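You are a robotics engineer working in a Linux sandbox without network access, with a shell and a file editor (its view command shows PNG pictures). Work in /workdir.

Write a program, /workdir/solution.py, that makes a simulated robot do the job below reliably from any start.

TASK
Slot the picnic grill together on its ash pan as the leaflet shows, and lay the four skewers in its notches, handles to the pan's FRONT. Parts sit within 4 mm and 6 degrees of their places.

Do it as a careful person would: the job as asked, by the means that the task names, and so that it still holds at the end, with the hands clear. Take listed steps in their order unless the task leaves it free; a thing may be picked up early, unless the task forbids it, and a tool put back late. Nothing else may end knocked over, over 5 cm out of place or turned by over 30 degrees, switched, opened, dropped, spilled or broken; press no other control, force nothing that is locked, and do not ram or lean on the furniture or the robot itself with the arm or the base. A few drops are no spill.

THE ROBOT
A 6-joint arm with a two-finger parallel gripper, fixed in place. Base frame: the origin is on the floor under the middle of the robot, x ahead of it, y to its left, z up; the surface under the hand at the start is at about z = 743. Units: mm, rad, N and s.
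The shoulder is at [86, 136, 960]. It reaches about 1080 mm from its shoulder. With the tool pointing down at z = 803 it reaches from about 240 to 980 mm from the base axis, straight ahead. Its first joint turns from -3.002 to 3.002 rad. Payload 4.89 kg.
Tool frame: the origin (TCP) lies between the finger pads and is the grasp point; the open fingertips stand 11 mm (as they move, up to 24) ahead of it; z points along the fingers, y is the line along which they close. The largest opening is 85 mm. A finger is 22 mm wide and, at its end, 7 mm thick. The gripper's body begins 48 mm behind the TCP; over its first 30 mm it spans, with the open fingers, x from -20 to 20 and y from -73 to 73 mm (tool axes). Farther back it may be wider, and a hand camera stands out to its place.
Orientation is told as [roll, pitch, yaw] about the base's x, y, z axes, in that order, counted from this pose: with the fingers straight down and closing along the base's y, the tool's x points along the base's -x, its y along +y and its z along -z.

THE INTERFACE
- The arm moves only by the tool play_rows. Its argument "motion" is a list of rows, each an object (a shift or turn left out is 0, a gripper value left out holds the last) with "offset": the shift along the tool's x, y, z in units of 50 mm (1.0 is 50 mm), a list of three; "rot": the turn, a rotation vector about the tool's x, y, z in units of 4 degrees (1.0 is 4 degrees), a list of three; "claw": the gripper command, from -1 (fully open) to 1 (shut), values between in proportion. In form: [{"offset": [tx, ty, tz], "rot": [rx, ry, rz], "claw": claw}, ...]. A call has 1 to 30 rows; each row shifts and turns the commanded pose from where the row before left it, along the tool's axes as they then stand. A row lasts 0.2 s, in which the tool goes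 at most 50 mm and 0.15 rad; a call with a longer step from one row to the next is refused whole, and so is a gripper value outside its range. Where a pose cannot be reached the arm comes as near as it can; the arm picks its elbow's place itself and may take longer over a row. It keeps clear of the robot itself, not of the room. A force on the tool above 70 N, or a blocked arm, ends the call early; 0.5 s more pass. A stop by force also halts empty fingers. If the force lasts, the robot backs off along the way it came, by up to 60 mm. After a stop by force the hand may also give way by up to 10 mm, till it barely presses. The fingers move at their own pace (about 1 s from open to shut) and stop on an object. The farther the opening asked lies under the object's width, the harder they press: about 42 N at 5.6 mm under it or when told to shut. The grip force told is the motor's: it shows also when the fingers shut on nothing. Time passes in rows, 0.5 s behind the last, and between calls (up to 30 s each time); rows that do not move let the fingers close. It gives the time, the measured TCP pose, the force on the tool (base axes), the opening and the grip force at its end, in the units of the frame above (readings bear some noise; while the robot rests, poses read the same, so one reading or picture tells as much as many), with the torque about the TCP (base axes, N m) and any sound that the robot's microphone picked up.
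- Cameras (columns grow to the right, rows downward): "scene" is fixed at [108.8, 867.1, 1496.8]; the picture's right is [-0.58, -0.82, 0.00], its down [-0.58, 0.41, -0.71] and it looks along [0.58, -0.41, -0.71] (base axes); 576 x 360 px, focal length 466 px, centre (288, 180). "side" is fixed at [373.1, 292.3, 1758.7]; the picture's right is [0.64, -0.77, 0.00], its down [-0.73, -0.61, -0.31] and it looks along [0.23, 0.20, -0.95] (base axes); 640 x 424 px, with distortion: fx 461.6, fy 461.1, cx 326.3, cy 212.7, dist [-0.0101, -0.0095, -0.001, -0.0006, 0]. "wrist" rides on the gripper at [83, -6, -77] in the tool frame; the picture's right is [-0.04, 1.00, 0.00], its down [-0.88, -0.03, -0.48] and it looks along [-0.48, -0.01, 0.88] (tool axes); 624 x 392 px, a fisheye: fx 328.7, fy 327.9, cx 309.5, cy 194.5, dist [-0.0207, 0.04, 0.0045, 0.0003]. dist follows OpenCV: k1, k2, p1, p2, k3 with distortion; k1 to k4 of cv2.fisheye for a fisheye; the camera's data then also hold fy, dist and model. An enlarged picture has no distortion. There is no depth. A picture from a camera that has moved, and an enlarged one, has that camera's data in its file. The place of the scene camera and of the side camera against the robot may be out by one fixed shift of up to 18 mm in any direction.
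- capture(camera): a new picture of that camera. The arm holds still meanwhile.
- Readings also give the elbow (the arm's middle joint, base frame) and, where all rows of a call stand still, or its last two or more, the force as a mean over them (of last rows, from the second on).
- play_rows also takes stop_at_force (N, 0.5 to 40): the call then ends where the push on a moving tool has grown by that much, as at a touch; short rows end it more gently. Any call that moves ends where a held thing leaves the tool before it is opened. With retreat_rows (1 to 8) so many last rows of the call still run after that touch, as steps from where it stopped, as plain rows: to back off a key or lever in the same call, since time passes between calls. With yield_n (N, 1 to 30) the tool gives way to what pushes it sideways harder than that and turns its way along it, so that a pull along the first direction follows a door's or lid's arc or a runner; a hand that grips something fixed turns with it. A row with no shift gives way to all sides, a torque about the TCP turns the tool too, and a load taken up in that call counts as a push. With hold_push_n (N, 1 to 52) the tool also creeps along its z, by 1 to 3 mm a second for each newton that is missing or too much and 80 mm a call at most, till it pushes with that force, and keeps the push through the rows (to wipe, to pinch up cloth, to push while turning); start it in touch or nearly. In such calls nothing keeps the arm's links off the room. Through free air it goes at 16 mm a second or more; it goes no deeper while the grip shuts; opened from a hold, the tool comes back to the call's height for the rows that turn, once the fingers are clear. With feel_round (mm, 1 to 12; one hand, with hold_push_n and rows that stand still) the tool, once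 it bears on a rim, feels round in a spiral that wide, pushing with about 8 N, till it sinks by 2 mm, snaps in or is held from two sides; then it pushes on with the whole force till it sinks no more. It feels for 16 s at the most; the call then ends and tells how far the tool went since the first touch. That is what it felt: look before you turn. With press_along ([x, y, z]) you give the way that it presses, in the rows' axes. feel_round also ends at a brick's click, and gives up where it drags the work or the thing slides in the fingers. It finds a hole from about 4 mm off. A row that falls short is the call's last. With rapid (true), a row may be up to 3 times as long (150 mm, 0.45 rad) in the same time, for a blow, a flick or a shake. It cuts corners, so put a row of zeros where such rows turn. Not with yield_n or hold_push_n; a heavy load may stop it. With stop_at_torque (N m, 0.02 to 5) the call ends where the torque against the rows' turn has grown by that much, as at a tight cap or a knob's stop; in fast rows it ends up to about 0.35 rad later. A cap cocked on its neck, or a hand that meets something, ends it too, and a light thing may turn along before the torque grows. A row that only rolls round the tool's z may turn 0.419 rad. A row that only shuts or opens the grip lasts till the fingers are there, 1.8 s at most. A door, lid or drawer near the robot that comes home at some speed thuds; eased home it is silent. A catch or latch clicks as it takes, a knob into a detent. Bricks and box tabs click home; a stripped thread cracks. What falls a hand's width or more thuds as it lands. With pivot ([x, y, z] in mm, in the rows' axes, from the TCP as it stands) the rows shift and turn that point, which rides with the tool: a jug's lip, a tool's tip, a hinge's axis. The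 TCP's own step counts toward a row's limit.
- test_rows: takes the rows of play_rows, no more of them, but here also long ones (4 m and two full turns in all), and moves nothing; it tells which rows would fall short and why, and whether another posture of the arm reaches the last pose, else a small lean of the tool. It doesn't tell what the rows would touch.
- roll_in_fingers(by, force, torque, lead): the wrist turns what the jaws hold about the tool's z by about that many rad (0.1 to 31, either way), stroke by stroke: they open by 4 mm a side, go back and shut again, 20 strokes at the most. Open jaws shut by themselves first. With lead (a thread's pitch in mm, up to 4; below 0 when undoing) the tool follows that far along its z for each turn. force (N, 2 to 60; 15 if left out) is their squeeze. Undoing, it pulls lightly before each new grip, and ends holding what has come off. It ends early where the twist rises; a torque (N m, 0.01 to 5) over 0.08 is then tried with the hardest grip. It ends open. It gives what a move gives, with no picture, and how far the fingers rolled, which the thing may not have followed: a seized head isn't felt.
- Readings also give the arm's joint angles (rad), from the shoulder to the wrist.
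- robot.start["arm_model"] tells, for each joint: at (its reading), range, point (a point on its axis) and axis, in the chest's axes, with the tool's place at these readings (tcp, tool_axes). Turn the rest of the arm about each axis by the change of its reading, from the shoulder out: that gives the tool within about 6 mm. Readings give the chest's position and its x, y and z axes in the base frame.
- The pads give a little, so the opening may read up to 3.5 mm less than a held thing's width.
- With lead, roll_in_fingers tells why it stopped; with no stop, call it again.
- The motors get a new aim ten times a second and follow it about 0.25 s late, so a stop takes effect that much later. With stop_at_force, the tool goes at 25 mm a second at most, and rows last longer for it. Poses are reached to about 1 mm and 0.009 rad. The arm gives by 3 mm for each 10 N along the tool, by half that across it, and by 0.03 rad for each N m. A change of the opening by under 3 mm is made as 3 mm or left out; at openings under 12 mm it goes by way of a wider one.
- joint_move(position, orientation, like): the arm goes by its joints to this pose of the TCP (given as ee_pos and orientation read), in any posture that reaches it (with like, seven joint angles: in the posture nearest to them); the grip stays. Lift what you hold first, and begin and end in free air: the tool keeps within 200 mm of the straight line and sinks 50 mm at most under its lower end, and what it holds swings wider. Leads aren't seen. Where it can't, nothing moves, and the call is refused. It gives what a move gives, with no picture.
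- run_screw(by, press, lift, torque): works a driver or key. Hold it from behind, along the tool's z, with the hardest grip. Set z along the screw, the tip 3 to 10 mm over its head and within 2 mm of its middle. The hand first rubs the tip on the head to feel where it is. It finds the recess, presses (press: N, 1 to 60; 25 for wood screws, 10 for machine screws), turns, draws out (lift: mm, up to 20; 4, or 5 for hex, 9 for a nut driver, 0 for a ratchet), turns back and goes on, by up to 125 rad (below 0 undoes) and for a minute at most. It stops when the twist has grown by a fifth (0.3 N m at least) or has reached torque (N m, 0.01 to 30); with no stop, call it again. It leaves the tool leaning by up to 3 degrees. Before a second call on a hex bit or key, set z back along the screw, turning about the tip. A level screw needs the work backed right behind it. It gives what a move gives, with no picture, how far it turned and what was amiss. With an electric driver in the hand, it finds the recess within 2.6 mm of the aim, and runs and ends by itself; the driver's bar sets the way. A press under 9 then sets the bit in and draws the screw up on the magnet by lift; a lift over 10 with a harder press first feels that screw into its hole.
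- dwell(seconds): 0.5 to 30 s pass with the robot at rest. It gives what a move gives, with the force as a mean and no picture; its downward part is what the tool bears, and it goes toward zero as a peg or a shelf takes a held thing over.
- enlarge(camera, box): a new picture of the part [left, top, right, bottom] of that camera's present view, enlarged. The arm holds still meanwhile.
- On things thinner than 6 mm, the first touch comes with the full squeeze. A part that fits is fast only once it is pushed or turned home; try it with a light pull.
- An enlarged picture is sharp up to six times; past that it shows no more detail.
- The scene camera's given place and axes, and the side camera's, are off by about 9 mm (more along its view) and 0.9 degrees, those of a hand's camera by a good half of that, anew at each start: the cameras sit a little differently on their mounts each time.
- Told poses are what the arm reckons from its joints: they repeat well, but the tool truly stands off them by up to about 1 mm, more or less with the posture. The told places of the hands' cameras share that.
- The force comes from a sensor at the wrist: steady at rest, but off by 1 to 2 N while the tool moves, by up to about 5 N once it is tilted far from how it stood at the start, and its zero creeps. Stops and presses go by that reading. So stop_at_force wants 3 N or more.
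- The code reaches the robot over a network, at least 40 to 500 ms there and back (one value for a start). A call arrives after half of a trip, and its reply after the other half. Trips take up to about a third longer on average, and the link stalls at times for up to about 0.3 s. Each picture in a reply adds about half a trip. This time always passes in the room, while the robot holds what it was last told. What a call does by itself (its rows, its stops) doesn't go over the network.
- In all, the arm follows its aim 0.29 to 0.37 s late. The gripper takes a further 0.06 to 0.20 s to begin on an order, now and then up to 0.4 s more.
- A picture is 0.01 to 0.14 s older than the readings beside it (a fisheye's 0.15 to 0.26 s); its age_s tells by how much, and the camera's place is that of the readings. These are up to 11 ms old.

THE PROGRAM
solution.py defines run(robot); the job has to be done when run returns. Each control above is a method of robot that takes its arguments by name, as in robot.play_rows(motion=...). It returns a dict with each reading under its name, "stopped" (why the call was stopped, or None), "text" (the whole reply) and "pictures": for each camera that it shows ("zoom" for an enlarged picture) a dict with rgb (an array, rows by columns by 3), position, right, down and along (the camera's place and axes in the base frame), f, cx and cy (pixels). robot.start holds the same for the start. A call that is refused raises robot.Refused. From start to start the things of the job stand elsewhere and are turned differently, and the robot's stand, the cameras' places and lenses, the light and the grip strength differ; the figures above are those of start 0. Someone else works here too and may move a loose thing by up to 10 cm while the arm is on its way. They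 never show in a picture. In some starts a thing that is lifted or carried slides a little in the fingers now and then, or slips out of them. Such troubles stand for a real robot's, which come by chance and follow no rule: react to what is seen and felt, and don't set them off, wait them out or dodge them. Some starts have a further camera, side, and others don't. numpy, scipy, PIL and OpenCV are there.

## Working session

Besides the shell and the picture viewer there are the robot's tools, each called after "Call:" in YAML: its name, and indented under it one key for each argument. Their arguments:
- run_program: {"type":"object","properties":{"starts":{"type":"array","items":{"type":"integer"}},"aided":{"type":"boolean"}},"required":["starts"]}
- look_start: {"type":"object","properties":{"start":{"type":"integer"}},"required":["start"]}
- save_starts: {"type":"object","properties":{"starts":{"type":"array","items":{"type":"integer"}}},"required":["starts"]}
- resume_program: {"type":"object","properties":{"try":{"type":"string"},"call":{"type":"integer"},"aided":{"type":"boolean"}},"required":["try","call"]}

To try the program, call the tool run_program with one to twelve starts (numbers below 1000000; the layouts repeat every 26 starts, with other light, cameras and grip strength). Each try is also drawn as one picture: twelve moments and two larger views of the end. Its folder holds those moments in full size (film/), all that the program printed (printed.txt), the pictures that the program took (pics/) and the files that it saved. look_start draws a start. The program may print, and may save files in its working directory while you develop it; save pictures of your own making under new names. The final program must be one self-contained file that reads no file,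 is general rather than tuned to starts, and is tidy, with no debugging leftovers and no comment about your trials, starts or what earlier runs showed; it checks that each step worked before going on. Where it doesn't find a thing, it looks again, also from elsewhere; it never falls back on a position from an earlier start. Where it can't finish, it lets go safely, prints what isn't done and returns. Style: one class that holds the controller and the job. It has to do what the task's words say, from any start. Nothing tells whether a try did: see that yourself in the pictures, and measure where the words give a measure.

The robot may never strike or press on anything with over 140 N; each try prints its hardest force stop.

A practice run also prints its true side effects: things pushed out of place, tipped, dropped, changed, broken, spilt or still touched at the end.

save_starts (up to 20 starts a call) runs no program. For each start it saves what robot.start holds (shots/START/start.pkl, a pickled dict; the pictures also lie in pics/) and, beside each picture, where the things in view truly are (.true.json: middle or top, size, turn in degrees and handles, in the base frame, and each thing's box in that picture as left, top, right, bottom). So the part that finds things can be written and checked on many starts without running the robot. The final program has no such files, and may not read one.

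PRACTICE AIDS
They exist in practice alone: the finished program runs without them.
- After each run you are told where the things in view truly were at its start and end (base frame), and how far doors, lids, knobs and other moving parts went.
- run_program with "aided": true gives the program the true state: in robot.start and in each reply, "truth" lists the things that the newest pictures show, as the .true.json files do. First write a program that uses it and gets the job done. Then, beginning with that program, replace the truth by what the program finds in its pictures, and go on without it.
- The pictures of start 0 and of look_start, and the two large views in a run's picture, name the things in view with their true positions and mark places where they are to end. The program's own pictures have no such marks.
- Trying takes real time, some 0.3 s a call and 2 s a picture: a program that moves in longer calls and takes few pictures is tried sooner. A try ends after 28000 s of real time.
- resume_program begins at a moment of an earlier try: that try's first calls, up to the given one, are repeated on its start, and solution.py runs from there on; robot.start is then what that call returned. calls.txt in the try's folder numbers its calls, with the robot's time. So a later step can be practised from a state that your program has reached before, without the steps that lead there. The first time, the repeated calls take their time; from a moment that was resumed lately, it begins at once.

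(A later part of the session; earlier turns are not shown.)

```bash
cd /workdir && ls && wc -l src/* && cat src/a_head.py src/b_shapes.py
```

```text
base.py
clean.py
ds.py
ed.py
fin.py
h.py
m1.py
m2.py
m3.py
mk.py
mkexp.py
mont.py
pics
r.py
rect.py
runs
shots
sm.py
solution.py
src
src_ctx2
src_ctx3
start0
t1.py
t10.py
t11.py
t12.py
t13.py
t14.py
t2.py
t3.py
t4.py
t5.py
t6.py
t7.py
t8.py
t9.py
tr.py
x_drop.py
   57 src/a_head.py
  103 src/aided.py
  174 src/b_shapes.py
  136 src/c_arm.py
  158 src/c_arm0.py
  295 src/d_see.py
  269 src/e_look.py
  329 src/f_job.py
   81 src/z_debug.py
 1602 total
"""Slots the picnic grill together on its ash pan and lays the four skewers in its notches."""
from itertools import product
from types import SimpleNamespace

import cv2
import numpy as np
from scipy.spatial.transform import Rotation

X, Y, Z = np.eye(3)
FLAT = X + Y
STEPS = np.arange(-5, 6)
HEADROOM = 160.0
BOARD = 8.5
DOWN = np.diag([-1.0, 1.0, -1.0])
HALF_TURN = np.diag([-1.0, -1.0, 1.0, 1.0])
BACK = np.array([[1, 0, 0, 0], [0, 1, 0, 0], [0, 0, 1, -55], [0, 0, 0, 1.0]])
FREE = [0.1, 0.1, 0.1, 10, 10, 10]
ON_TABLE = [0.0002, 0.0002, 0.1, 10, 10, 0.2]
AROUND = (-20, -170, 290), (-190, 0, 300), (0, 120, 310)
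RED, BLACK, BROWN, GREY, WOOD = range(5)
Thing = type("Thing", (SimpleNamespace,), {"__eq__": object.__eq__, "__hash__": object.__hash__})


def unit(v):
    return v / (np.linalg.norm(v, axis=-1, keepdims=True) + 1e-12)


def turn(vector):
    return Rotation.from_rotvec(vector).as_matrix()


def twist(T):
    return Rotation.from_matrix(T[:3, :3]).as_rotvec()


def frame(R=np.eye(3), p=(0, 0, 0)):
    T = np.eye(4)
    T[:3, :3], T[:3, 3] = R, p
    return T


def inv(T):
    return frame(T[:3, :3].T, -T[:3, :3].T @ T[:3, 3])


def at(T, points):
    return np.asarray(points, float) @ T[:3, :3].T + T[:3, 3]


def shifted(T, by):
    return frame(T[:3, :3], T[:3, 3] + by)


def angle(A, B):
    return float(np.arccos(np.clip((np.trace(A[:3, :3].T @ B[:3, :3]) - 1) / 2, -1, 1)))



def corners(box):
    return np.array(list(product(*box)), float)


def gaps(points, boxes):
    """How far each point is from the nearest of the boxes; below zero inside one."""
    boxes = np.asarray(boxes, float)[:, None]
    beyond = np.maximum(boxes[..., 0] - points, points - boxes[..., 1])
    return (np.linalg.norm(np.maximum(beyond, 0), axis=2) + np.minimum(beyond.max(2), 0)).min(0)


def mirrored(half):
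    return half + [(-u, v) for u, v in half[::-1]]


def oblong(u0, u1, v0, v1):
    return [(u0, v0), (u1, v0), (u1, v1), (u0, v1)]


def hole(u, v):
    return oblong(u - 4, u + 4, v - 4, v + 4)[::-1]


def sheet(loops, up, level, thickness, colour, radius=0.0, brighter=0, step=5.0):
    """Samples of the edges of a sheet that lies along x and up; its stuff is to the left of each loop.

    A row holds: point, tangent, outward direction, half the thickness as a vector, the edge's
    radius, its colour, and whether the picture has to get brighter outward.
    """
    through, rows = Y + Z - up, []
    for loop in loops:
        points = [u * X + v * up + level * through for u, v in loop]
        for a, b in zip(points, points[1:] + points[:1]):
            along, n = unit(b - a), max(1, int(np.linalg.norm(b - a) / step))
            outward = (along @ up) * X - (along @ X) * up
            rows += [[*(a + (i + 0.5) / n * (b - a)), *along, *outward, *through * thickness / 2, radius, colour, brighter]
                     for i in range(n)]
    return rows


def about(point, vector):
    return frame(turn(vector), point - turn(vector) @ point)


def shape(name, edges, faces, boxes, twin=None, lookalikes=()):
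    """A kind of thing: its edges, spots of known colour, the boxes that it fills, the axis of the half turn
    that leaves it the same, and the moves that leave it looking nearly the same."""
    edges, boxes = np.array(edges), np.array(boxes, float)
    bounds = np.stack([boxes[:, :, 0].min(0), boxes[:, :, 1].max(0)], 1)
    cloud = np.vstack([corners([np.linspace(a, b, int((b - a) / 5) + 2) for a, b in box]) for box in boxes])
    return Thing(name=name, edges=edges, faces=np.array(faces, float), boxes=boxes, cloud=cloud, corners=corners(bounds),
                 middle=bounds.mean(1), lookalikes=lookalikes,
                 twins=[np.eye(4)] + ([] if twin is None else [frame(turn(twin * np.pi))]))


# The kit as the leaflet draws it, in mm. Its true size is measured as one common scale.
PAN = shape("ash pan",
            sheet([oblong(-87.7, 87.7, -132.7, 132.7), oblong(-89.3, 89.3, -134.3, 134.3)[::-1]], Y, 12, 0, GREY, brighter=1, step=9)
            + sheet([oblong(-84.3, 84.3, -129.3, 129.3)[::-1]], Y, 4, 0, GREY, brighter=1, step=20)
            + [row for y in (-105, 105) for row in
               sheet([oblong(52, 78.4, 4, 36), oblong(-78.4, -52, 4, 36)], Z, y, 9, GREY, brighter=1)],
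            [(x, y, 4, GREY) for x in (-70, 0, 70) for y in (-120, -60, 0, 60, 120)],
            [[(-90, 90), (-135, 135), (0, 4)]]
            + [[x, (-135, 135), (0, 12)] for x in ((-90, -87), (87, 90))]
            + [[(-90, 90), y, (0, 12)] for y in ((-135, -132), (132, 135))]
            + [[x, (y - 4.5, y + 4.5), (0, 36)] for x in ((-78.4, -52), (52, 78.4)) for y in (-105, 105)], Z)
END = shape("end plate",
            sheet([mirrored([(31, 41), (46, 0), (72, 0), (75, 4), (75, 41), (85, 41), (85, 114), (82, 120), (73.5, 120),
                             (70, 114), (70, 85), (66, 85), (66, 114), (62.5, 120)])]
                  + [hole(x, 98.5) for x in (-20, 0, 20)], Z, 0, 2, BLACK, brighter=1)
            + sheet([oblong(-50, 50, -14, -1.2)], Y, 55, 0, GREY),
            [(x, 0, z, BLACK) for x in (-77, -55, -33, 33, 55, 77) for z in (62, 80, 108)]
            + [(x, 0, 33, BLACK) for x in (-65, -45, 45, 65)],
            [[(-85, 85), (-1, 1), (40, 120)], [(-75, -38), (-1, 1), (0, 40)], [(38, 75), (-1, 1), (0, 40)],
             [(-50, 50), (-14, -1), (53, 55)]],
            None, [HALF_TURN] + [about(120 * Z, tip * X) for tip in (-0.1, 0.1)])
SIDE = shape("side plate",
             sheet([mirrored([(99.5, 0), (103.5, 6), (103.5, 35), (106.5, 35), (106.5, 6), (110.5, 0), (119, 0), (122, 6),
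                              (122, 64), (119, 70), (79.5, 70), (76.5, 61), (67.5, 61), (64.5, 70), (31.5, 70), (28.5, 61),
                              (19.5, 61), (16.5, 70)])] + [hole(x, 20) for x in range(-72, 73, 24)], Z, 0, 2, RED),
             [(x, 0, z, RED) for x in (-115, -88, -60, -36, -12, 12, 36, 60, 88, 115) for z in (30, 52)],
             [[(-122, 122), (-1, 1), (0, 70)]], Z, [about(70 * Z, tip * X) for tip in (-0.2, -0.1, 0.1, 0.2)])
GRATE = shape("grate",
              sheet([oblong(-102, 102, -65, 65)] + [oblong(x - 3, x + 3, -48, 48)[::-1]
                                                    for x in (-90, -72, -54, -36, 36, 54, 72, 90)], Y, 1, 2, GREY, step=8)
              + sheet([oblong(-20, 20, 2, 30)], Z, 0, 4, BLACK, step=8),
              [(x, y, 2, GREY) for x in (-97, -63, -25, 25, 63, 97) for y in (-56, 0, 56)],
              [[(-102, 102), (-65, 65), (0, 2)], [(-20, 20), (-2, 2), (2, 30)]],
              Z, [frame(p=shift) for shift in (-5 * Y, 5 * Y, -18 * X, 18 * X)])
SKEWER = shape("skewer",
               [row for row in sheet([oblong(-122, -70, -0.1, 0.1)], Y, 0, 0, BROWN, radius=7, step=2.5) if row[3]]
               + [row for row in sheet([oblong(-126, -66, -4, 4)], Y, 0, 9, BROWN, step=1.3) if row[4]]
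               + [row for row in sheet([[(-66, -4), (114, -4), (126, -1), (126, 1), (114, 4), (-66, 4)]], Y, 0, 2, GREY)
                  if row[0] > -66],
               [(x, 0, 0, BROWN) for x in range(-123, -67, 3)] + [(x, 0, 0, GREY) for x in range(-62, 124, 8)],
               [[(-126, -66), (-7, 7), (-7, 7)], [(-66, 126), (-4, 4), (-1, 1)]],
               X, [about(-96 * X, vector) for vector in (-0.07 * Y, 0.07 * Y, *np.outer((-1, 1, 2), X) * np.pi / 4)]
               + [frame(p=shift) for shift in (-5 * X, 5 * X)])
BLOCKS = [[(x - 12, x + 12), (y - 12.5, y + 12.5), (8, 33)] for x in (-60, 60) for y in (-97.5, -32.5, 32.5, 97.5)]
RACK = shape("plate rack",
             sheet([oblong(-150, 150, -140, 140)], Y, 4, 8, WOOD, step=8)
             + sheet([oblong(*x, *y) for x, y, _ in BLOCKS], Y, 18, 20, WOOD, step=12),
             [(x, y, 8, WOOD) for x in (-140, -90, 0, 90, 140) for y in (-130, -65, 0, 65, 130)],
             [[(-150, 150), (-140, 140), (4, 8)]] + BLOCKS,
             Z, [frame(turn(Z * np.pi / 2), (x, y, 0)) for x in (-10, 0, 10) for y in (-10, 0, 10)])

# The leaflet's steps: where the parts of each kind sit on the pan, whose x runs from its FRONT to its back.
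SEATS = {END: [frame(p=(0, 105, 4)), HALF_TURN @ frame(p=(0, 105, 4))],
         SIDE: [frame(turn(Z * np.pi / 2), (x, 0, 54)) for x in (68, -68)],
         GRATE: [frame(turn(Z * np.pi / 2), (0, 0, 59))],
         SKEWER: [frame(p=(-22, y, 116)) for y in (72, 24, -24, -72)]}
RISE = {END: 50, SIDE: 88, GRATE: 85, SKEWER: 35}
COUNT = {PAN: 1, RACK: 1, **{kind: len(seats) for kind, seats in SEATS.items()}}
CONVINCING = {PAN: 0.42, RACK: 0.5, END: 0.42, SIDE: 0.42, GRATE: 0.45, SKEWER: 0.52}


def camera_frame(picture):
    axes = np.stack([picture["right"], picture["down"], picture["along"]], 1)
    return frame(Rotation.from_matrix(axes).as_matrix(), picture["position"])


def pixels(picture, points):
    """Where points, given in the camera's axes, lie in its picture."""
    flat = points[:, :2] / np.maximum(points[:, 2:], 1.0)
    if picture.get("model") == "fisheye":
        r = np.linalg.norm(flat, axis=1, keepdims=True) + 1e-12
        flat = flat / r * np.arctan(r) * np.polyval([*picture["dist"][::-1], 1], np.arctan(r) ** 2)
    return flat * [picture["f"], picture.get("fy", picture["f"])] + [picture["cx"], picture["cy"]]


def hue(colours):
    return np.median((colours + 1.0) / (colours[:, 1:2] + 1.0), 0)


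def fingertips(opening):
    """How far the fingertips stand ahead of the TCP."""
    return 24 - 13 * (max(opening, 0) / 85) ** 2.3


def gripper_boxes(opening):
    """The boxes that the gripper fills, in the tool frame."""
    y, tip = opening / 2, fingertips(opening)
    finger = [[(-11, 11), (y, y + 7), (tip - 38, tip)], [(-8, 8), (y + 7, y + 13), (tip - 38, tip - 6)],
              [(-15, 15), (y + 3, y + 36), (tip - 54, tip - 38)], [(-18, 18), (y / 2 + 4, y / 2 + 53), (-48, tip - 54)]]
    finger += [[x, (-y[1], -y[0]), z] for x, y, z in finger]
    return finger + [[(-20, 20), (-66 - y / 6, 66 + y / 6), (-78, -48)], [(-40, 40), (-60, 60), (-100, -72)],
                     [(-42, 42), (-42, 42), (-290, -100)], [(40, 115), (-36, 36), (-115, -62)]]




def outline(opening):
    return np.vstack([corners(box) for box in gripper_boxes(opening)])


def lean(pose):
    """How far a plate in this pose has tipped about its bottom edge."""
    return np.arctan2(pose[2, 1], pose[2, 2])


def handy(tool):
    """Whether the hand points steeply enough down, and the wrist stays away from the back of the table."""
    return tool[2, 2] < -0.5 and tool[0, 2] > -0.55


def release(way):
    """How far the fingers open to let go of a grip."""
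    return min(way.opening, way.width + 20)


def cramp(room):
    """The cost of working with this little room."""
    return max(0.0, 4 - room) ** 2 / 6
```

```bash
cd /workdir && cat src/c_arm.py src/d_see.py
```

```text
class Grill:
    """The controller of the arm and the job itself."""

    def __init__(self, robot):
        self.robot = robot
        self.read(robot.start)
        self.aim = self.home = self.tool
        self.opening = 85
        self.lenses = robot.start["pictures"]
        self.mount = inv(self.tool) @ camera_frame(self.lenses["wrist"])
        self.camera_error = {camera: np.eye(4) for camera in self.lenses}
        self.tint, self.watchers = {}, []
        self.chance = np.random.default_rng(0)
        self.scale, self.table, self.right_end = 1.0, 743.0, -np.inf
        self.things, self.last_seen, self.fallen, self.bad_grips, self.bare = [], {}, set(), [], []
        self.unladen, self.drawn = np.zeros((2, 3)), 0.0
        self.pan = self.held = self.grip = None
        model = robot.start["arm_model"]
        points, axes = np.array(model["point"]), np.array(model["axis"])
        self.shoulder = points[0] + robot.start["chest position"]
        self.hand_length = np.linalg.norm(model["tcp"] - points[6]) + abs((points[6] - points[5]) @ axes[6])
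        self.wrist_length = abs((points[6] - points[5]) @ axes[5])
        self.arm_offset = (points[6] - points[0]) @ axes[1]
        self.arm_length = sum(np.linalg.norm(np.cross(points[b] - points[a], axes[1])) for a, b in ((1, 3), (3, 4)))
        self.roll_range = model["range"][6][1]

    # ------------------------------------------------------------------ the arm

    def read(self, reply):
        self.tool = frame(Rotation.from_euler("xyz", reply["orientation"]).as_matrix() @ DOWN, reply["ee_pos"])
        self.width, self.elbow = reply["width"], np.array(reply["elbow"])
        self.wrench = np.array([reply.get("mean force", reply["wrist_force"]), reply["moment"]])
        return reply

    def wrist(self, p, z):
        """For a TCP and a finger direction: the reach left over, and the tool's x at zero roll."""
        w = p - self.hand_length * z - self.shoulder
        swing = np.arctan2(w[1], w[0]) - np.arcsin(min(1.0, self.arm_offset / np.hypot(w[0], w[1])))
        across = np.array([-np.sin(swing), np.cos(swing), 0.0])
        out = unit(np.array([-z[2] * across[1], z[2] * across[0], z[0] * across[1] - z[1] * across[0]]))
        stretch = np.linalg.norm(w - self.wrist_length * out - self.arm_offset * across)
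        return min(self.arm_length - stretch, np.hypot(w[0], w[1]) - 260, w[1] - self.right_end), -out

    def posture(self, T):
        """The reach left over at this tool pose, and the angle of the last joint."""
        spare, x = self.wrist(T[:3, 3], T[:3, 2])
        return spare, np.arctan2(-x @ T[:3, 1], x @ T[:3, 0])

    def spare(self, *poses):
        """The least reach left over at these tool poses; below zero where one can't be reached."""
        return min(left if abs(roll) < self.roll_range - 0.08 else -99 for left, roll in map(self.posture, poses))

    def bulk(self):
        """The outermost points of the hand and of what it holds, in the tool frame."""
        load = [at(inv(self.grip), self.scale * self.held.kind.corners)] if self.held else []
        return np.vstack([outline(self.opening)] + load)

    def play(self, poses, **options):
        """Sends the tool through these poses. Tells whether it got through unstopped."""
        for first in range(0, len(poses), 30):
            part, start = poses[first:first + 30], self.aim
            steps = [inv(before) @ pose for before, pose in zip([start] + part, part)]
            rows = [{"offset": (step[:3, 3] / 50).tolist(), "rot": (np.degrees(twist(step)) / 4).tolist(),
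                     "claw": 1 - 2 * self.opening / 85} for step in steps]
            reply = self.read(self.robot.play_rows(motion=rows, **options))
            self.aim = part[-1]
            if self.held:
                self.held.pose = self.tool @ inv(self.grip)
                if self.width < 0.8 or "left the tool" in reply["text"]:
                    self.held = None
            if "row's line" in reply["text"]:
                way = unit((part[-1] - start)[:3, 3])
                self.aim = shifted(part[-1], way * (way @ (self.tool - part[-1])[:3, 3]))
                return False
            if reply["stopped"] or "short" in reply["text"]:
                self.aim = self.tool
                return False
        return True

    def line(self, goal, step=25.0, **options):
        """Moves straight to a nearby pose."""
        start = self.aim
        way, swing = (goal - start)[:3, 3], twist(inv(start) @ goal)
        n = int(max(np.linalg.norm(way) / step, np.linalg.norm(swing) / 0.1)) + 1
        poses = [frame(start[:3, :3] @ turn(swing * i / n), start[:3, 3] + way * i / n) for i in range(1, n + 1)]
        return self.play(poses + poses[-1:], **options)

    def feel(self, goal, force=8):
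        """Moves slowly to a pose, stopping at a touch."""
        return self.line(goal, step=5, stop_at_force=force)

    def between(self, start, goal, share, point):
        """A pose in reach, at or near the point, turned part way from the start to the goal as the last joint allows."""
        z = unit((1 - share) * start[:3, 2] + share * goal[:3, 2])
        for _ in range(4):
            spare, x = self.wrist(point, z)
            outward = (point - self.hand_length * z - self.shoulder) * FLAT
            if spare >= 2 or np.linalg.norm(outward) < 400:
                break
            point = point - unit(outward) * (2.1 - spare)
        x = turn(z * ((1 - share) * self.posture(start)[1] + share * self.posture(goal)[1])) @ x
        return frame(np.stack([x, np.cross(z, x), z], 1), point)

    def travel(self, goal):
        """Moves up, across above all the things, and feelingly down to the goal."""
        start = self.aim = self.tool
        a, b, bulk = start[:3, 3], goal[:3, 3], self.bulk()
        lowest = min((bulk @ self.between(start, goal, t, a + t * (b - a))[2, :3]).min() for t in np.linspace(0, 1, 9))
        up, over = (np.r_[p[:2], max(p[2], self.table + HEADROOM - lowest)] for p in (a, b))
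        swing = abs(self.posture(goal)[1] - self.posture(start)[1]) + angle(start, goal)
        for p, q, u, v in ((a, up, 0, 0), (up, over, 0, 1), (over, b, 1, 1)):
            n = int(max(np.linalg.norm(q - p) / 5, (v - u) * swing / 0.02, v - u))
            path = [self.between(start, goal, u + t * (v - u), p + t * (q - p)) for t in np.linspace(0, 1, n + 1)[1:]]
            if u == v:
                if not self.play(path + path[-1:] * 2 * u, stop_at_force=10):
                    return False
                continue
            poses = [self.aim]
            for pose, following in zip(path, path[1:]):
                if np.linalg.norm((following - poses[-1])[:3, 3]) > 45 or angle(following, poses[-1]) > 0.14:
                    poses.append(pose)
            if not self.play(poses[1:] + path[-1:] * 4):
                return False
        return True

    def fingers(self, opening):
        if opening != self.opening:
            self.opening = opening
            self.play([self.aim])

    def strain(self, seconds=0.5):
        """The force and the moment on the resting hand, less those that it bore before it gripped."""
        self.read(self.robot.dwell(seconds=seconds))
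        return self.wrench - self.unladen


    # ------------------------------------------------------------------ pictures

    def develop(self, picture, camera="wrist"):
        """Makes a view of a picture: its colours, its edges, and what the gripper hides of it."""
        view = SimpleNamespace(lens=picture, camera=camera, told=camera_frame(picture), distances={})
        view.K = np.array([[picture["f"], 0, picture["cx"]], [0, picture["f"], picture["cy"]], [0, 0, 1]])
        rgb = cv2.GaussianBlur(picture["rgb"].astype(np.float32), (0, 0), 0.9)
        light = rgb.mean(2)
        white = np.percentile(light, 80)
        if camera not in self.tint:
            self.tint[camera] = hue(rgb[light > np.median(light)])
        r, g, b = np.moveaxis(rgb / self.tint[camera], 2, 0)
        view.colours = np.stack([(r > 1.38 * g + 2) & (r - g > 0.55 * (r - b)),
                                 (light < 0.45 * white) & (r < 1.35 * g + 4),
                                 (light < 0.7 * white) & (r > 1.14 * g) & (r < 1.9 * g),
                                 (r < 1.15 * g + 2) & (b > 0.8 * g - 4),
                                 (light > 0.35 * white) & (r > 1.4 * b) & (g > 1.2 * b)]).astype(np.uint8)
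        dx, dy = (cv2.Sobel(rgb, cv2.CV_32F, 1 - k, k, scale=1 / 8) for k in (0, 1))
        view.slopes = np.dstack([(dx * dx).sum(2), (dx * dy).sum(2), (dy * dy).sum(2), light])
        view.grain = max(float(np.sqrt(np.percentile(view.slopes[..., 0] + view.slopes[..., 2], 35))), 1.0)
        view.hidden = np.ones(light.shape, np.uint8)
        view.hidden[3:-3, 3:-3] = 0
        for box in gripper_boxes(self.width):
            points = at(inv(self.eye(view)) @ self.tool, corners(np.array(box) + [-1.5, 1.5]))
            if points[:, 2].min() > 25:
                cv2.fillConvexPoly(view.hidden, cv2.convexHull(pixels(picture, points).astype(np.int32)), 1)
        return view

    def eye(self, view):
        return view.told @ self.camera_error[view.camera]

    def distances(self, view, colour):
        """For each pixel, how far it is to an edge of this colour (in each of 8 directions) and to the colour itself."""
        if colour not in view.distances:
            xx, xy, yy = np.moveaxis(view.slopes[..., :3], 2, 0)
            a, b, c = (cv2.GaussianBlur(m, (0, 0), 2.2) for m in (xx, xy, yy))
            across, strength = 0.5 * np.arctan2(2 * b, a - c), np.sqrt(xx + yy)
            edge = (strength > 3 * view.grain) & (strength ** 2 > 1.25 * (a + c)) & (np.hypot(a - c, 2 * b) > 0.7 * (a + c))
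            v, u = np.indices(edge.shape, np.float32)
            for side in (-1, 1):
                edge &= strength >= cv2.remap(strength, u + side * np.cos(across), v + side * np.sin(across), cv2.INTER_LINEAR)
            border = cv2.MORPH_GRADIENT if colour in (RED, BLACK) else cv2.MORPH_DILATE
            edge &= cv2.morphologyEx(view.colours[colour], border, np.ones((5, 5))) > 0
            masks = [edge & (abs(np.sin(across + np.pi / 2 - k * np.pi / 8)) < 0.3) for k in range(8)]
            maps = [cv2.distanceTransform((mask == 0).astype(np.uint8), cv2.DIST_L2, 3) for mask in masks + [view.colours[colour]]]
            maps = np.where(view.hidden, 255, np.minimum(np.rint(maps), 254)).astype(np.uint8)
            v, u = np.nonzero(edge & (view.hidden == 0))
            view.distances[colour] = maps, np.stack([u, v, across[v, u]], 1)
        return view.distances[colour]

    # ------------------------------------------------------------------ fitting shapes to pictures

    def points(self, thing, local=None):
        return at(thing.pose, self.scale * np.asarray(thing.kind.corners if local is None else local, float))

    def covered(self, points, eye, things):
        """Which points lie behind one of these things, as seen from the eye."""
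        covered = np.zeros(len(points), bool)
        for thing in things:
            back = inv(thing.pose)
            start = at(back, points)
            ray = unit(at(back, eye) - start) + 1e-9
            reach = (self.scale * thing.kind.boxes[:, None] - start[..., None]) / ray[..., None]
            enter, leave = reach.min(3).max(2), reach.max(3).min(2)
            covered |= ((enter < leave) & (enter > 0.15)).any(0)
        return covered

    def match(self, thing, view, reach):
        """Pairs the thing's visible edges with edges of the picture that lie within reach (mm) of them."""
        edges, eye, R = thing.kind.edges, self.eye(view), thing.pose[:3, :3]
        middle = self.points(thing, edges[:, :3])
        along, outward, half = (edges[:, i:i + 3] @ R.T for i in (3, 6, 9))
        normal = np.cross(unit(middle - eye[:3, 3]), along)
        seen = np.linalg.norm(normal, axis=1) > 0.3
        normal = unit(normal) * np.where((normal * outward).sum(1) > 0, 1, -1)[:, None]
        rim = middle + self.scale * (half * np.sign((half * normal).sum(1))[:, None] + normal * edges[:, 12:13])
        uv, ahead, beside = (pixels(view.lens, at(inv(eye), p)) for p in (rim, rim + along, rim + normal))
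        u, v = np.clip(np.rint(uv), 0, np.array(view.hidden.shape[::-1]) - 1).astype(int).T
        seen &= (view.hidden[v, u] == 0) & (at(inv(eye), rim)[:, 2] > 20)
        seen[seen] = ~self.covered(middle[seen], eye[:3, 3], {thing, *self.things})
        edges, rim, uv, t = edges[seen], rim[seen], uv[seen], unit(ahead - uv)[seen]
        if len(rim) < 3:
            return None
        n = t[:, ::-1] * [1, -1]
        n *= np.where((n * (beside[seen] - uv)).sum(1) > 0, 1, -1)[:, None]
        zoom = view.lens["f"] / np.median(at(inv(eye), rim)[:, 2])
        span = max(2.5, reach * zoom)
        steps = np.arange(-int(span) - 4, int(span) + 5)
        grid = (uv[:, None] + steps[:, None] * n[:, None]).astype(np.float32)
        slopes = sum(cv2.remap(view.slopes, grid + (k * t[:, None]).astype(np.float32), None, cv2.INTER_LINEAR)
                     for k in (-1.5, 0, 1.5)) / 3
        across, lengthwise = ((slopes[..., :3] * np.stack([d[:, 0] ** 2, 2 * d[:, 0] * d[:, 1], d[:, 1] ** 2], 1)[:, None]).sum(2)
                              for d in (n, t))
        strength = np.sqrt(np.maximum(across, 0))
        u, v = np.moveaxis(np.clip(np.rint(grid), 0, np.array(view.hidden.shape[::-1]) - 1).astype(int), 2, 0)
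        own = view.colours[edges[:, 13:14].astype(int), v, u]
        before, after = np.roll(strength, 1, 1), np.roll(strength, -1, 1)
        rise = np.roll(slopes[..., 3], -1, 1) - np.roll(slopes[..., 3], 1, 1)
        good = ((strength >= before) & (strength > after) & (across > 4 * lengthwise)
                & (strength > np.where(edges[:, 13:14] == GREY, 2.2, 4) * view.grain)
                & (np.roll(own, 1, 1) + np.roll(own, 2, 1) + np.roll(own, 3, 1) > 0) & (rise * edges[:, 14:15] >= 0)
                & (abs(steps) <= span) & (view.hidden[v, u] == 0))
        merit = good * np.sqrt(strength) * (1.5 - np.roll(own, -3, 1) / 2) * np.exp(-(steps / span) ** 2)
        i, j = np.nonzero(good.any(1))[0], merit.argmax(1)[good.any(1)]
        offset = steps[j] + 0.5 * (before - after)[i, j] / (before + after - 2 * strength)[i, j]
        lines = np.c_[n[i], -(n[i] * uv[i]).sum(1) - offset]
        return SimpleNamespace(thing=thing, view=view, local=at(inv(thing.pose), rim[i]) / self.scale,
                               planes=unit(lines @ view.K), seen=np.nonzero(seen)[0], found=np.nonzero(seen)[0][i],
                               close=abs(offset) < max(1.2, 0.9 * zoom))

    def matches(self, things, views, reach):
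        return [match for thing in things for view in views if (match := self.match(thing, view, reach))]

    def solve(self, things, matches, slack, camera=None, moved=0.0, scatter=0.3):
        """Moves things onto their matched edges. The slack is how far each turn and shift is expected to go.

        With a camera's name, that camera's place is corrected as well; with the hand's, also the kit's scale.
        """
        size = 6 * len(things)
        loose = {None: [1e-6] * 7, "wrist": [0.012] * 3 + [8] * 3 + [0.1]}.get(camera, [0.02] * 3 + [20] * 3 + [1e-6])
        stiffness = 1 / np.array(list(slack) * len(things) + loose) ** 2
        for _ in range(5 if sum(len(m.local) for m in matches) >= 8 else 0):
            rows, misses = [], []
            for m in matches:
                eye, local = self.eye(m.view), self.scale * m.local
                seen = at(inv(eye) @ m.thing.pose, local)
                normal = m.planes @ eye[:3, :3].T @ m.thing.pose[:3, :3]
                row, first = np.zeros((len(seen), size + 7)), 6 * things.index(m.thing)
                row[:, first:first + 6] = np.c_[np.cross(local - self.scale * m.thing.kind.middle, normal), normal]
                row[:, size:] = np.c_[np.cross(m.planes, seen), -m.planes, (normal * m.local).sum(1)]
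                weight = 0.6 / (0.2 + np.linalg.norm(seen, axis=1) / m.view.lens["f"])
                rows.append(row * weight[:, None])
                misses.append((m.planes * seen).sum(1) * weight)
            J, miss = np.vstack(rows), np.concatenate(misses)
            trust = 1 / (1 + (miss / max(scatter, 1.5 * np.median(abs(miss)))) ** 2)
            step = -np.linalg.solve(J.T * trust @ J + np.diag(stiffness), J.T * trust @ miss + stiffness * moved)
            moved = moved + step
            for thing, part in zip(things, step[:size].reshape(-1, 6)):
                middle = self.scale * thing.kind.middle
                thing.pose = thing.pose @ frame(turn(part[:3]), middle + part[3:] - turn(part[:3]) @ middle)
            if camera:
                self.camera_error[camera] = self.camera_error[camera] @ frame(turn(step[size:-4]), step[-4:-1])
                self.scale += step[-1]
        return moved

    def fit(self, thing, views, reaches=(6, 3, 2, 1.5), slack=None):
        """Fits a thing to the views and gives its support: the share of its visible edges that they show."""
        if slack is None:
            slack = {PAN: ON_TABLE, RACK: ON_TABLE, SKEWER: [0.002] + FREE[1:]}.get(thing.kind, FREE)
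        moved = 0.0
        for reach in (*reaches, None):
            matches = self.matches([thing], views, reach or 1.2)
            if reach:
                moved = self.solve([thing], matches, slack, moved=moved, scatter=reach / 4)
        shown, visible = np.zeros((2, len(thing.kind.edges)))
        for m in matches:
            shown[m.found[m.close]] += 1
            visible[m.seen] += 1
        parts = [thing.kind.edges[:, 13] == colour for colour in range(5)]
        thing.support = min(shown[part].sum() / (visible[part].sum() + 15) for part in parts if part.mean() > 0.3)
        thing.evidence = shown.sum() - 0.4 * visible.sum()
        return thing.support

    def best_fit(self, thing, poses, views, reaches=(4, 3, 2, 1.5), slack=None):
        """Fits a thing from each of these poses. The first result is kept unless another is clearly better."""
        results = []
        for thing.pose in poses:
            self.fit(thing, views, reaches, slack)
            results.append((thing.evidence - 0.06 * abs(thing.evidence) * bool(results), dict(vars(thing))))
        vars(thing).update(max(results, key=lambda result: result[0])[1])
        return thing.support

    def settle(self, thing, views):
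        """Fits a thing, trying also the poses that look nearly like its own."""
        self.best_fit(thing, [thing.pose] + [thing.pose @ move for move in thing.kind.lookalikes], views)
        if thing.kind is SKEWER and thing.pose[2, 2] < 0:
            thing.pose = thing.pose @ SKEWER.twins[1]
        return thing.support

    # ------------------------------------------------------------------ finding things

    def guesses(self, kind, view, count):
        """Poses in which a thing may rest with one of its edges on an edge of the view."""
        edges, eye, draw = kind.edges[kind.edges[:, 13] == kind.edges[0, 13]], self.eye(view), self.chance
        spots = self.distances(view, int(edges[0, 13]))[1]
        if len(spots) == 0:
            return np.zeros((0, 4, 4))
        u, v, across = draw.choice(spots, count).T
        edge = draw.choice(edges, count)
        astray = draw.random(count) < (0.85 if kind in self.fallen else 0.5)
        tilt = np.zeros((count, 3))
        if kind in (END, SIDE):
            tilt[:, 0] = astray * np.clip(draw.uniform(-2.6, 2.6, count), -np.pi / 2, np.pi / 2)
        elif kind is SKEWER:
            tilt[:, 1] = astray * draw.normal(0, 0.25, count)
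        R = turn(tilt)
        if kind in self.fallen:
            R = turn(draw.normal(size=(count, 3)) * FLAT * draw.choice([0, 0.1, 0.25, 0.5], (count, 1))) @ R
        rays = np.c_[u, v, np.ones(count)] @ np.linalg.inv(view.K).T @ eye[:3, :3].T
        plane = np.cross(rays, np.c_[-np.sin(across), np.cos(across), np.zeros(count)] @ eye[:3, :3].T)
        t = np.einsum("nij,nj->ni", R, edge[:, 3:6])
        a, b = (plane * t)[:, :2].sum(1), plane[:, 1] * t[:, 0] - plane[:, 0] * t[:, 1]
        cosine = -plane[:, 2] * t[:, 2] / (np.hypot(a, b) + 1e-9)
        R = turn(np.outer(np.arctan2(b, a) + draw.choice([-1, 1], count) * np.arccos(np.clip(cosine, -1, 1)), Z)) @ R
        point = self.scale * np.einsum("nij,nj->ni", R, edge[:, :3])
        lowest = self.scale * (R[:, 2] @ np.vstack([corners(box) for box in kind.boxes]).T).min(1)
        rest = np.where(draw.random(count) < 0.25, draw.uniform(0, 120, count), draw.uniform(-2, 18, count))
        height = self.table + (0 if kind in (PAN, RACK) else rest) - lowest + point[:, 2]
        poses = np.tile(np.eye(4), (count, 1, 1))
        poses[:, :3, :3] = R
        poses[:, :3, 3] = eye[:3, 3] + rays * ((height - eye[2, 3]) / rays[:, 2])[:, None] - point
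        return poses[(abs(cosine) < 1) & (rays[:, 2] < -0.2)]

    def likeness(self, kind, poses, views, blur):
        """How well the views show a thing in each of these poses, forgiving about blur pixels."""
        if len(poses) > 1000:
            return np.concatenate([self.likeness(kind, poses[i:i + 1000], views, blur) for i in range(0, len(poses), 1000)])
        edges = kind.edges[::max(1, len(kind.edges) // 70)]
        local = np.c_[self.scale * np.vstack([edges[:, :3], kind.faces[:, :3]]), np.ones(len(edges) + len(kind.faces))]
        colours = np.r_[edges[:, 13], kind.faces[:, 3]].astype(int)
        worth = np.r_[1 / (1 + (np.arange(255) / blur) ** 2), 0.35].astype(np.float32)
        total = np.zeros(len(poses))
        for view in views:
            M = (view.K @ inv(self.eye(view))[:3] @ poses).astype(np.float32)
            p, t = M @ local.T.astype(np.float32), M[:, :, :3] @ edges[:, 3:6].T.astype(np.float32)
            u, v = (p[:, k] / np.maximum(p[:, 2], 1) for k in (0, 1))
            layer = np.full(u.shape, 8)
            heading = np.arctan2(t[:, 1] - v[:, :len(edges)] * t[:, 2], t[:, 0] - u[:, :len(edges)] * t[:, 2])
            layer[:, :len(edges)] = (heading * (8 / np.pi) + 8.5).astype(int) % 8
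            u, v = (np.clip(w + 0.5, 0, side - 1).astype(int) for w, side in zip((u, v), view.hidden.shape[::-1]))
            for colour in set(colours):
                k = colours == colour
                total += worth[self.distances(view, colour)[0][layer[:, k], v[:, k], u[:, k]]].sum(1)
        return total / len(local) / len(views)

    def gap(self, points, thing):
        return gaps(at(inv(thing.pose), points), self.scale * thing.kind.boxes)

    def apart(self, thing):
        """Whether the thing is another than the known ones of its kind."""
        faces, near = self.points(thing, thing.kind.faces[:, :3]), 2 if thing.kind is SKEWER else 8
        return all((self.gap(faces, other) < near).mean() < 0.5 for other in self.known(thing.kind) if other is not thing)

    def candidates(self, kind, views):
        """The poses that suit the views best, by a random search from coarse to fine."""
        poses = np.concatenate([self.guesses(kind, view, 30000 // len(views)) for view in views * (1 + 2 * (kind in self.fallen))])
        middle = self.scale * kind.middle
        wobble = 0.008 if kind in self.fallen else 0.002
        plate, flat = [0.015, wobble, 0.008, 1.2, 0.8, 0.8], [0, 0, 0.008, 1, 1, 0]
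        spread = {PAN: flat, RACK: flat, END: plate, SIDE: plate, GRATE: [wobble, wobble, 0.008, 1, 1, 1],
                  SKEWER: [0, 0.006, 0.008, 1.2, 0.8, 0.8]}[kind]
        for blur, keep, tries in ((5, 300, 20), (4, 150, 30), (3, 80, 40), (2.5, 50, 50), (2, 40, 50), (2, 12, 0)):
            centres = poses[:, :3, :3] @ middle + poses[:, :3, 3]
            likely = self.on_bench(centres) & (centres[:, 2] > self.table - 3)
            for thing in self.known(kind):
                likely &= self.gap(centres, thing) > 5
            if not likely.any():
                return []
            order = np.nonzero(likely)[0][np.argsort(-self.likeness(kind, poses[likely], views, blur))]
            cells = np.rint(np.c_[centres[order] / (12 if tries else 20), 3 * poses[order, 2, 2]])
            poses = poses[order[np.sort(np.unique(cells, axis=0, return_index=True)[1])[:keep]]]
            if tries:
                size = (len(poses) * tries, 6)
                jog = blur * self.chance.normal(size=size) * (self.chance.random(size) < 0.5) * spread
                moves = np.tile(np.eye(4), (len(jog), 1, 1))
                moves[:, :3, :3] = turn(jog[:, :3])
                moves[:, :3, 3] = jog[:, 3:] + middle - moves[:, :3, :3] @ middle
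                poses = np.concatenate([poses, np.repeat(poses, tries, 0) @ moves])
        return poses

    def known(self, kind):
        return [thing for thing in self.things if thing.kind is kind]

    def on_bench(self, points):
        """Which points lie ahead of the robot and, once the pan is known, in one row with it."""
        rows = [abs(points[:, 0] - pan.pose[0, 3]) < 220 + 0.25 * abs(points[:, 1] - pan.pose[1, 3]) for pan in self.known(PAN)]
        return np.all([points[:, 0] > 300, np.hypot(points[:, 0], points[:, 1]) < 1160, *rows], axis=0)

    def find(self, kind, views, count=1, least=0.4):
        """Searches the views for up to count things of a kind that aren't known yet, and adds them to those known."""
        found, blanks = [], 0
        while len(found) < count and blanks < 2:
            things = [Thing(kind=kind, pose=pose, tries=0) for pose in self.candidates(kind, views)]
            things = [thing for thing in things if self.fit(thing, views, (5, 3, 2)) > least / 2 and self.apart(thing)]
            things = [thing for thing in sorted(things, key=lambda thing: -thing.evidence)[:4]
                      if self.settle(thing, views) > least and self.apart(thing)]
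            if things:
                found.append(max(things, key=lambda thing: thing.evidence))
                self.things.append(found[-1])
            else:
                blanks += 1
        return found
```

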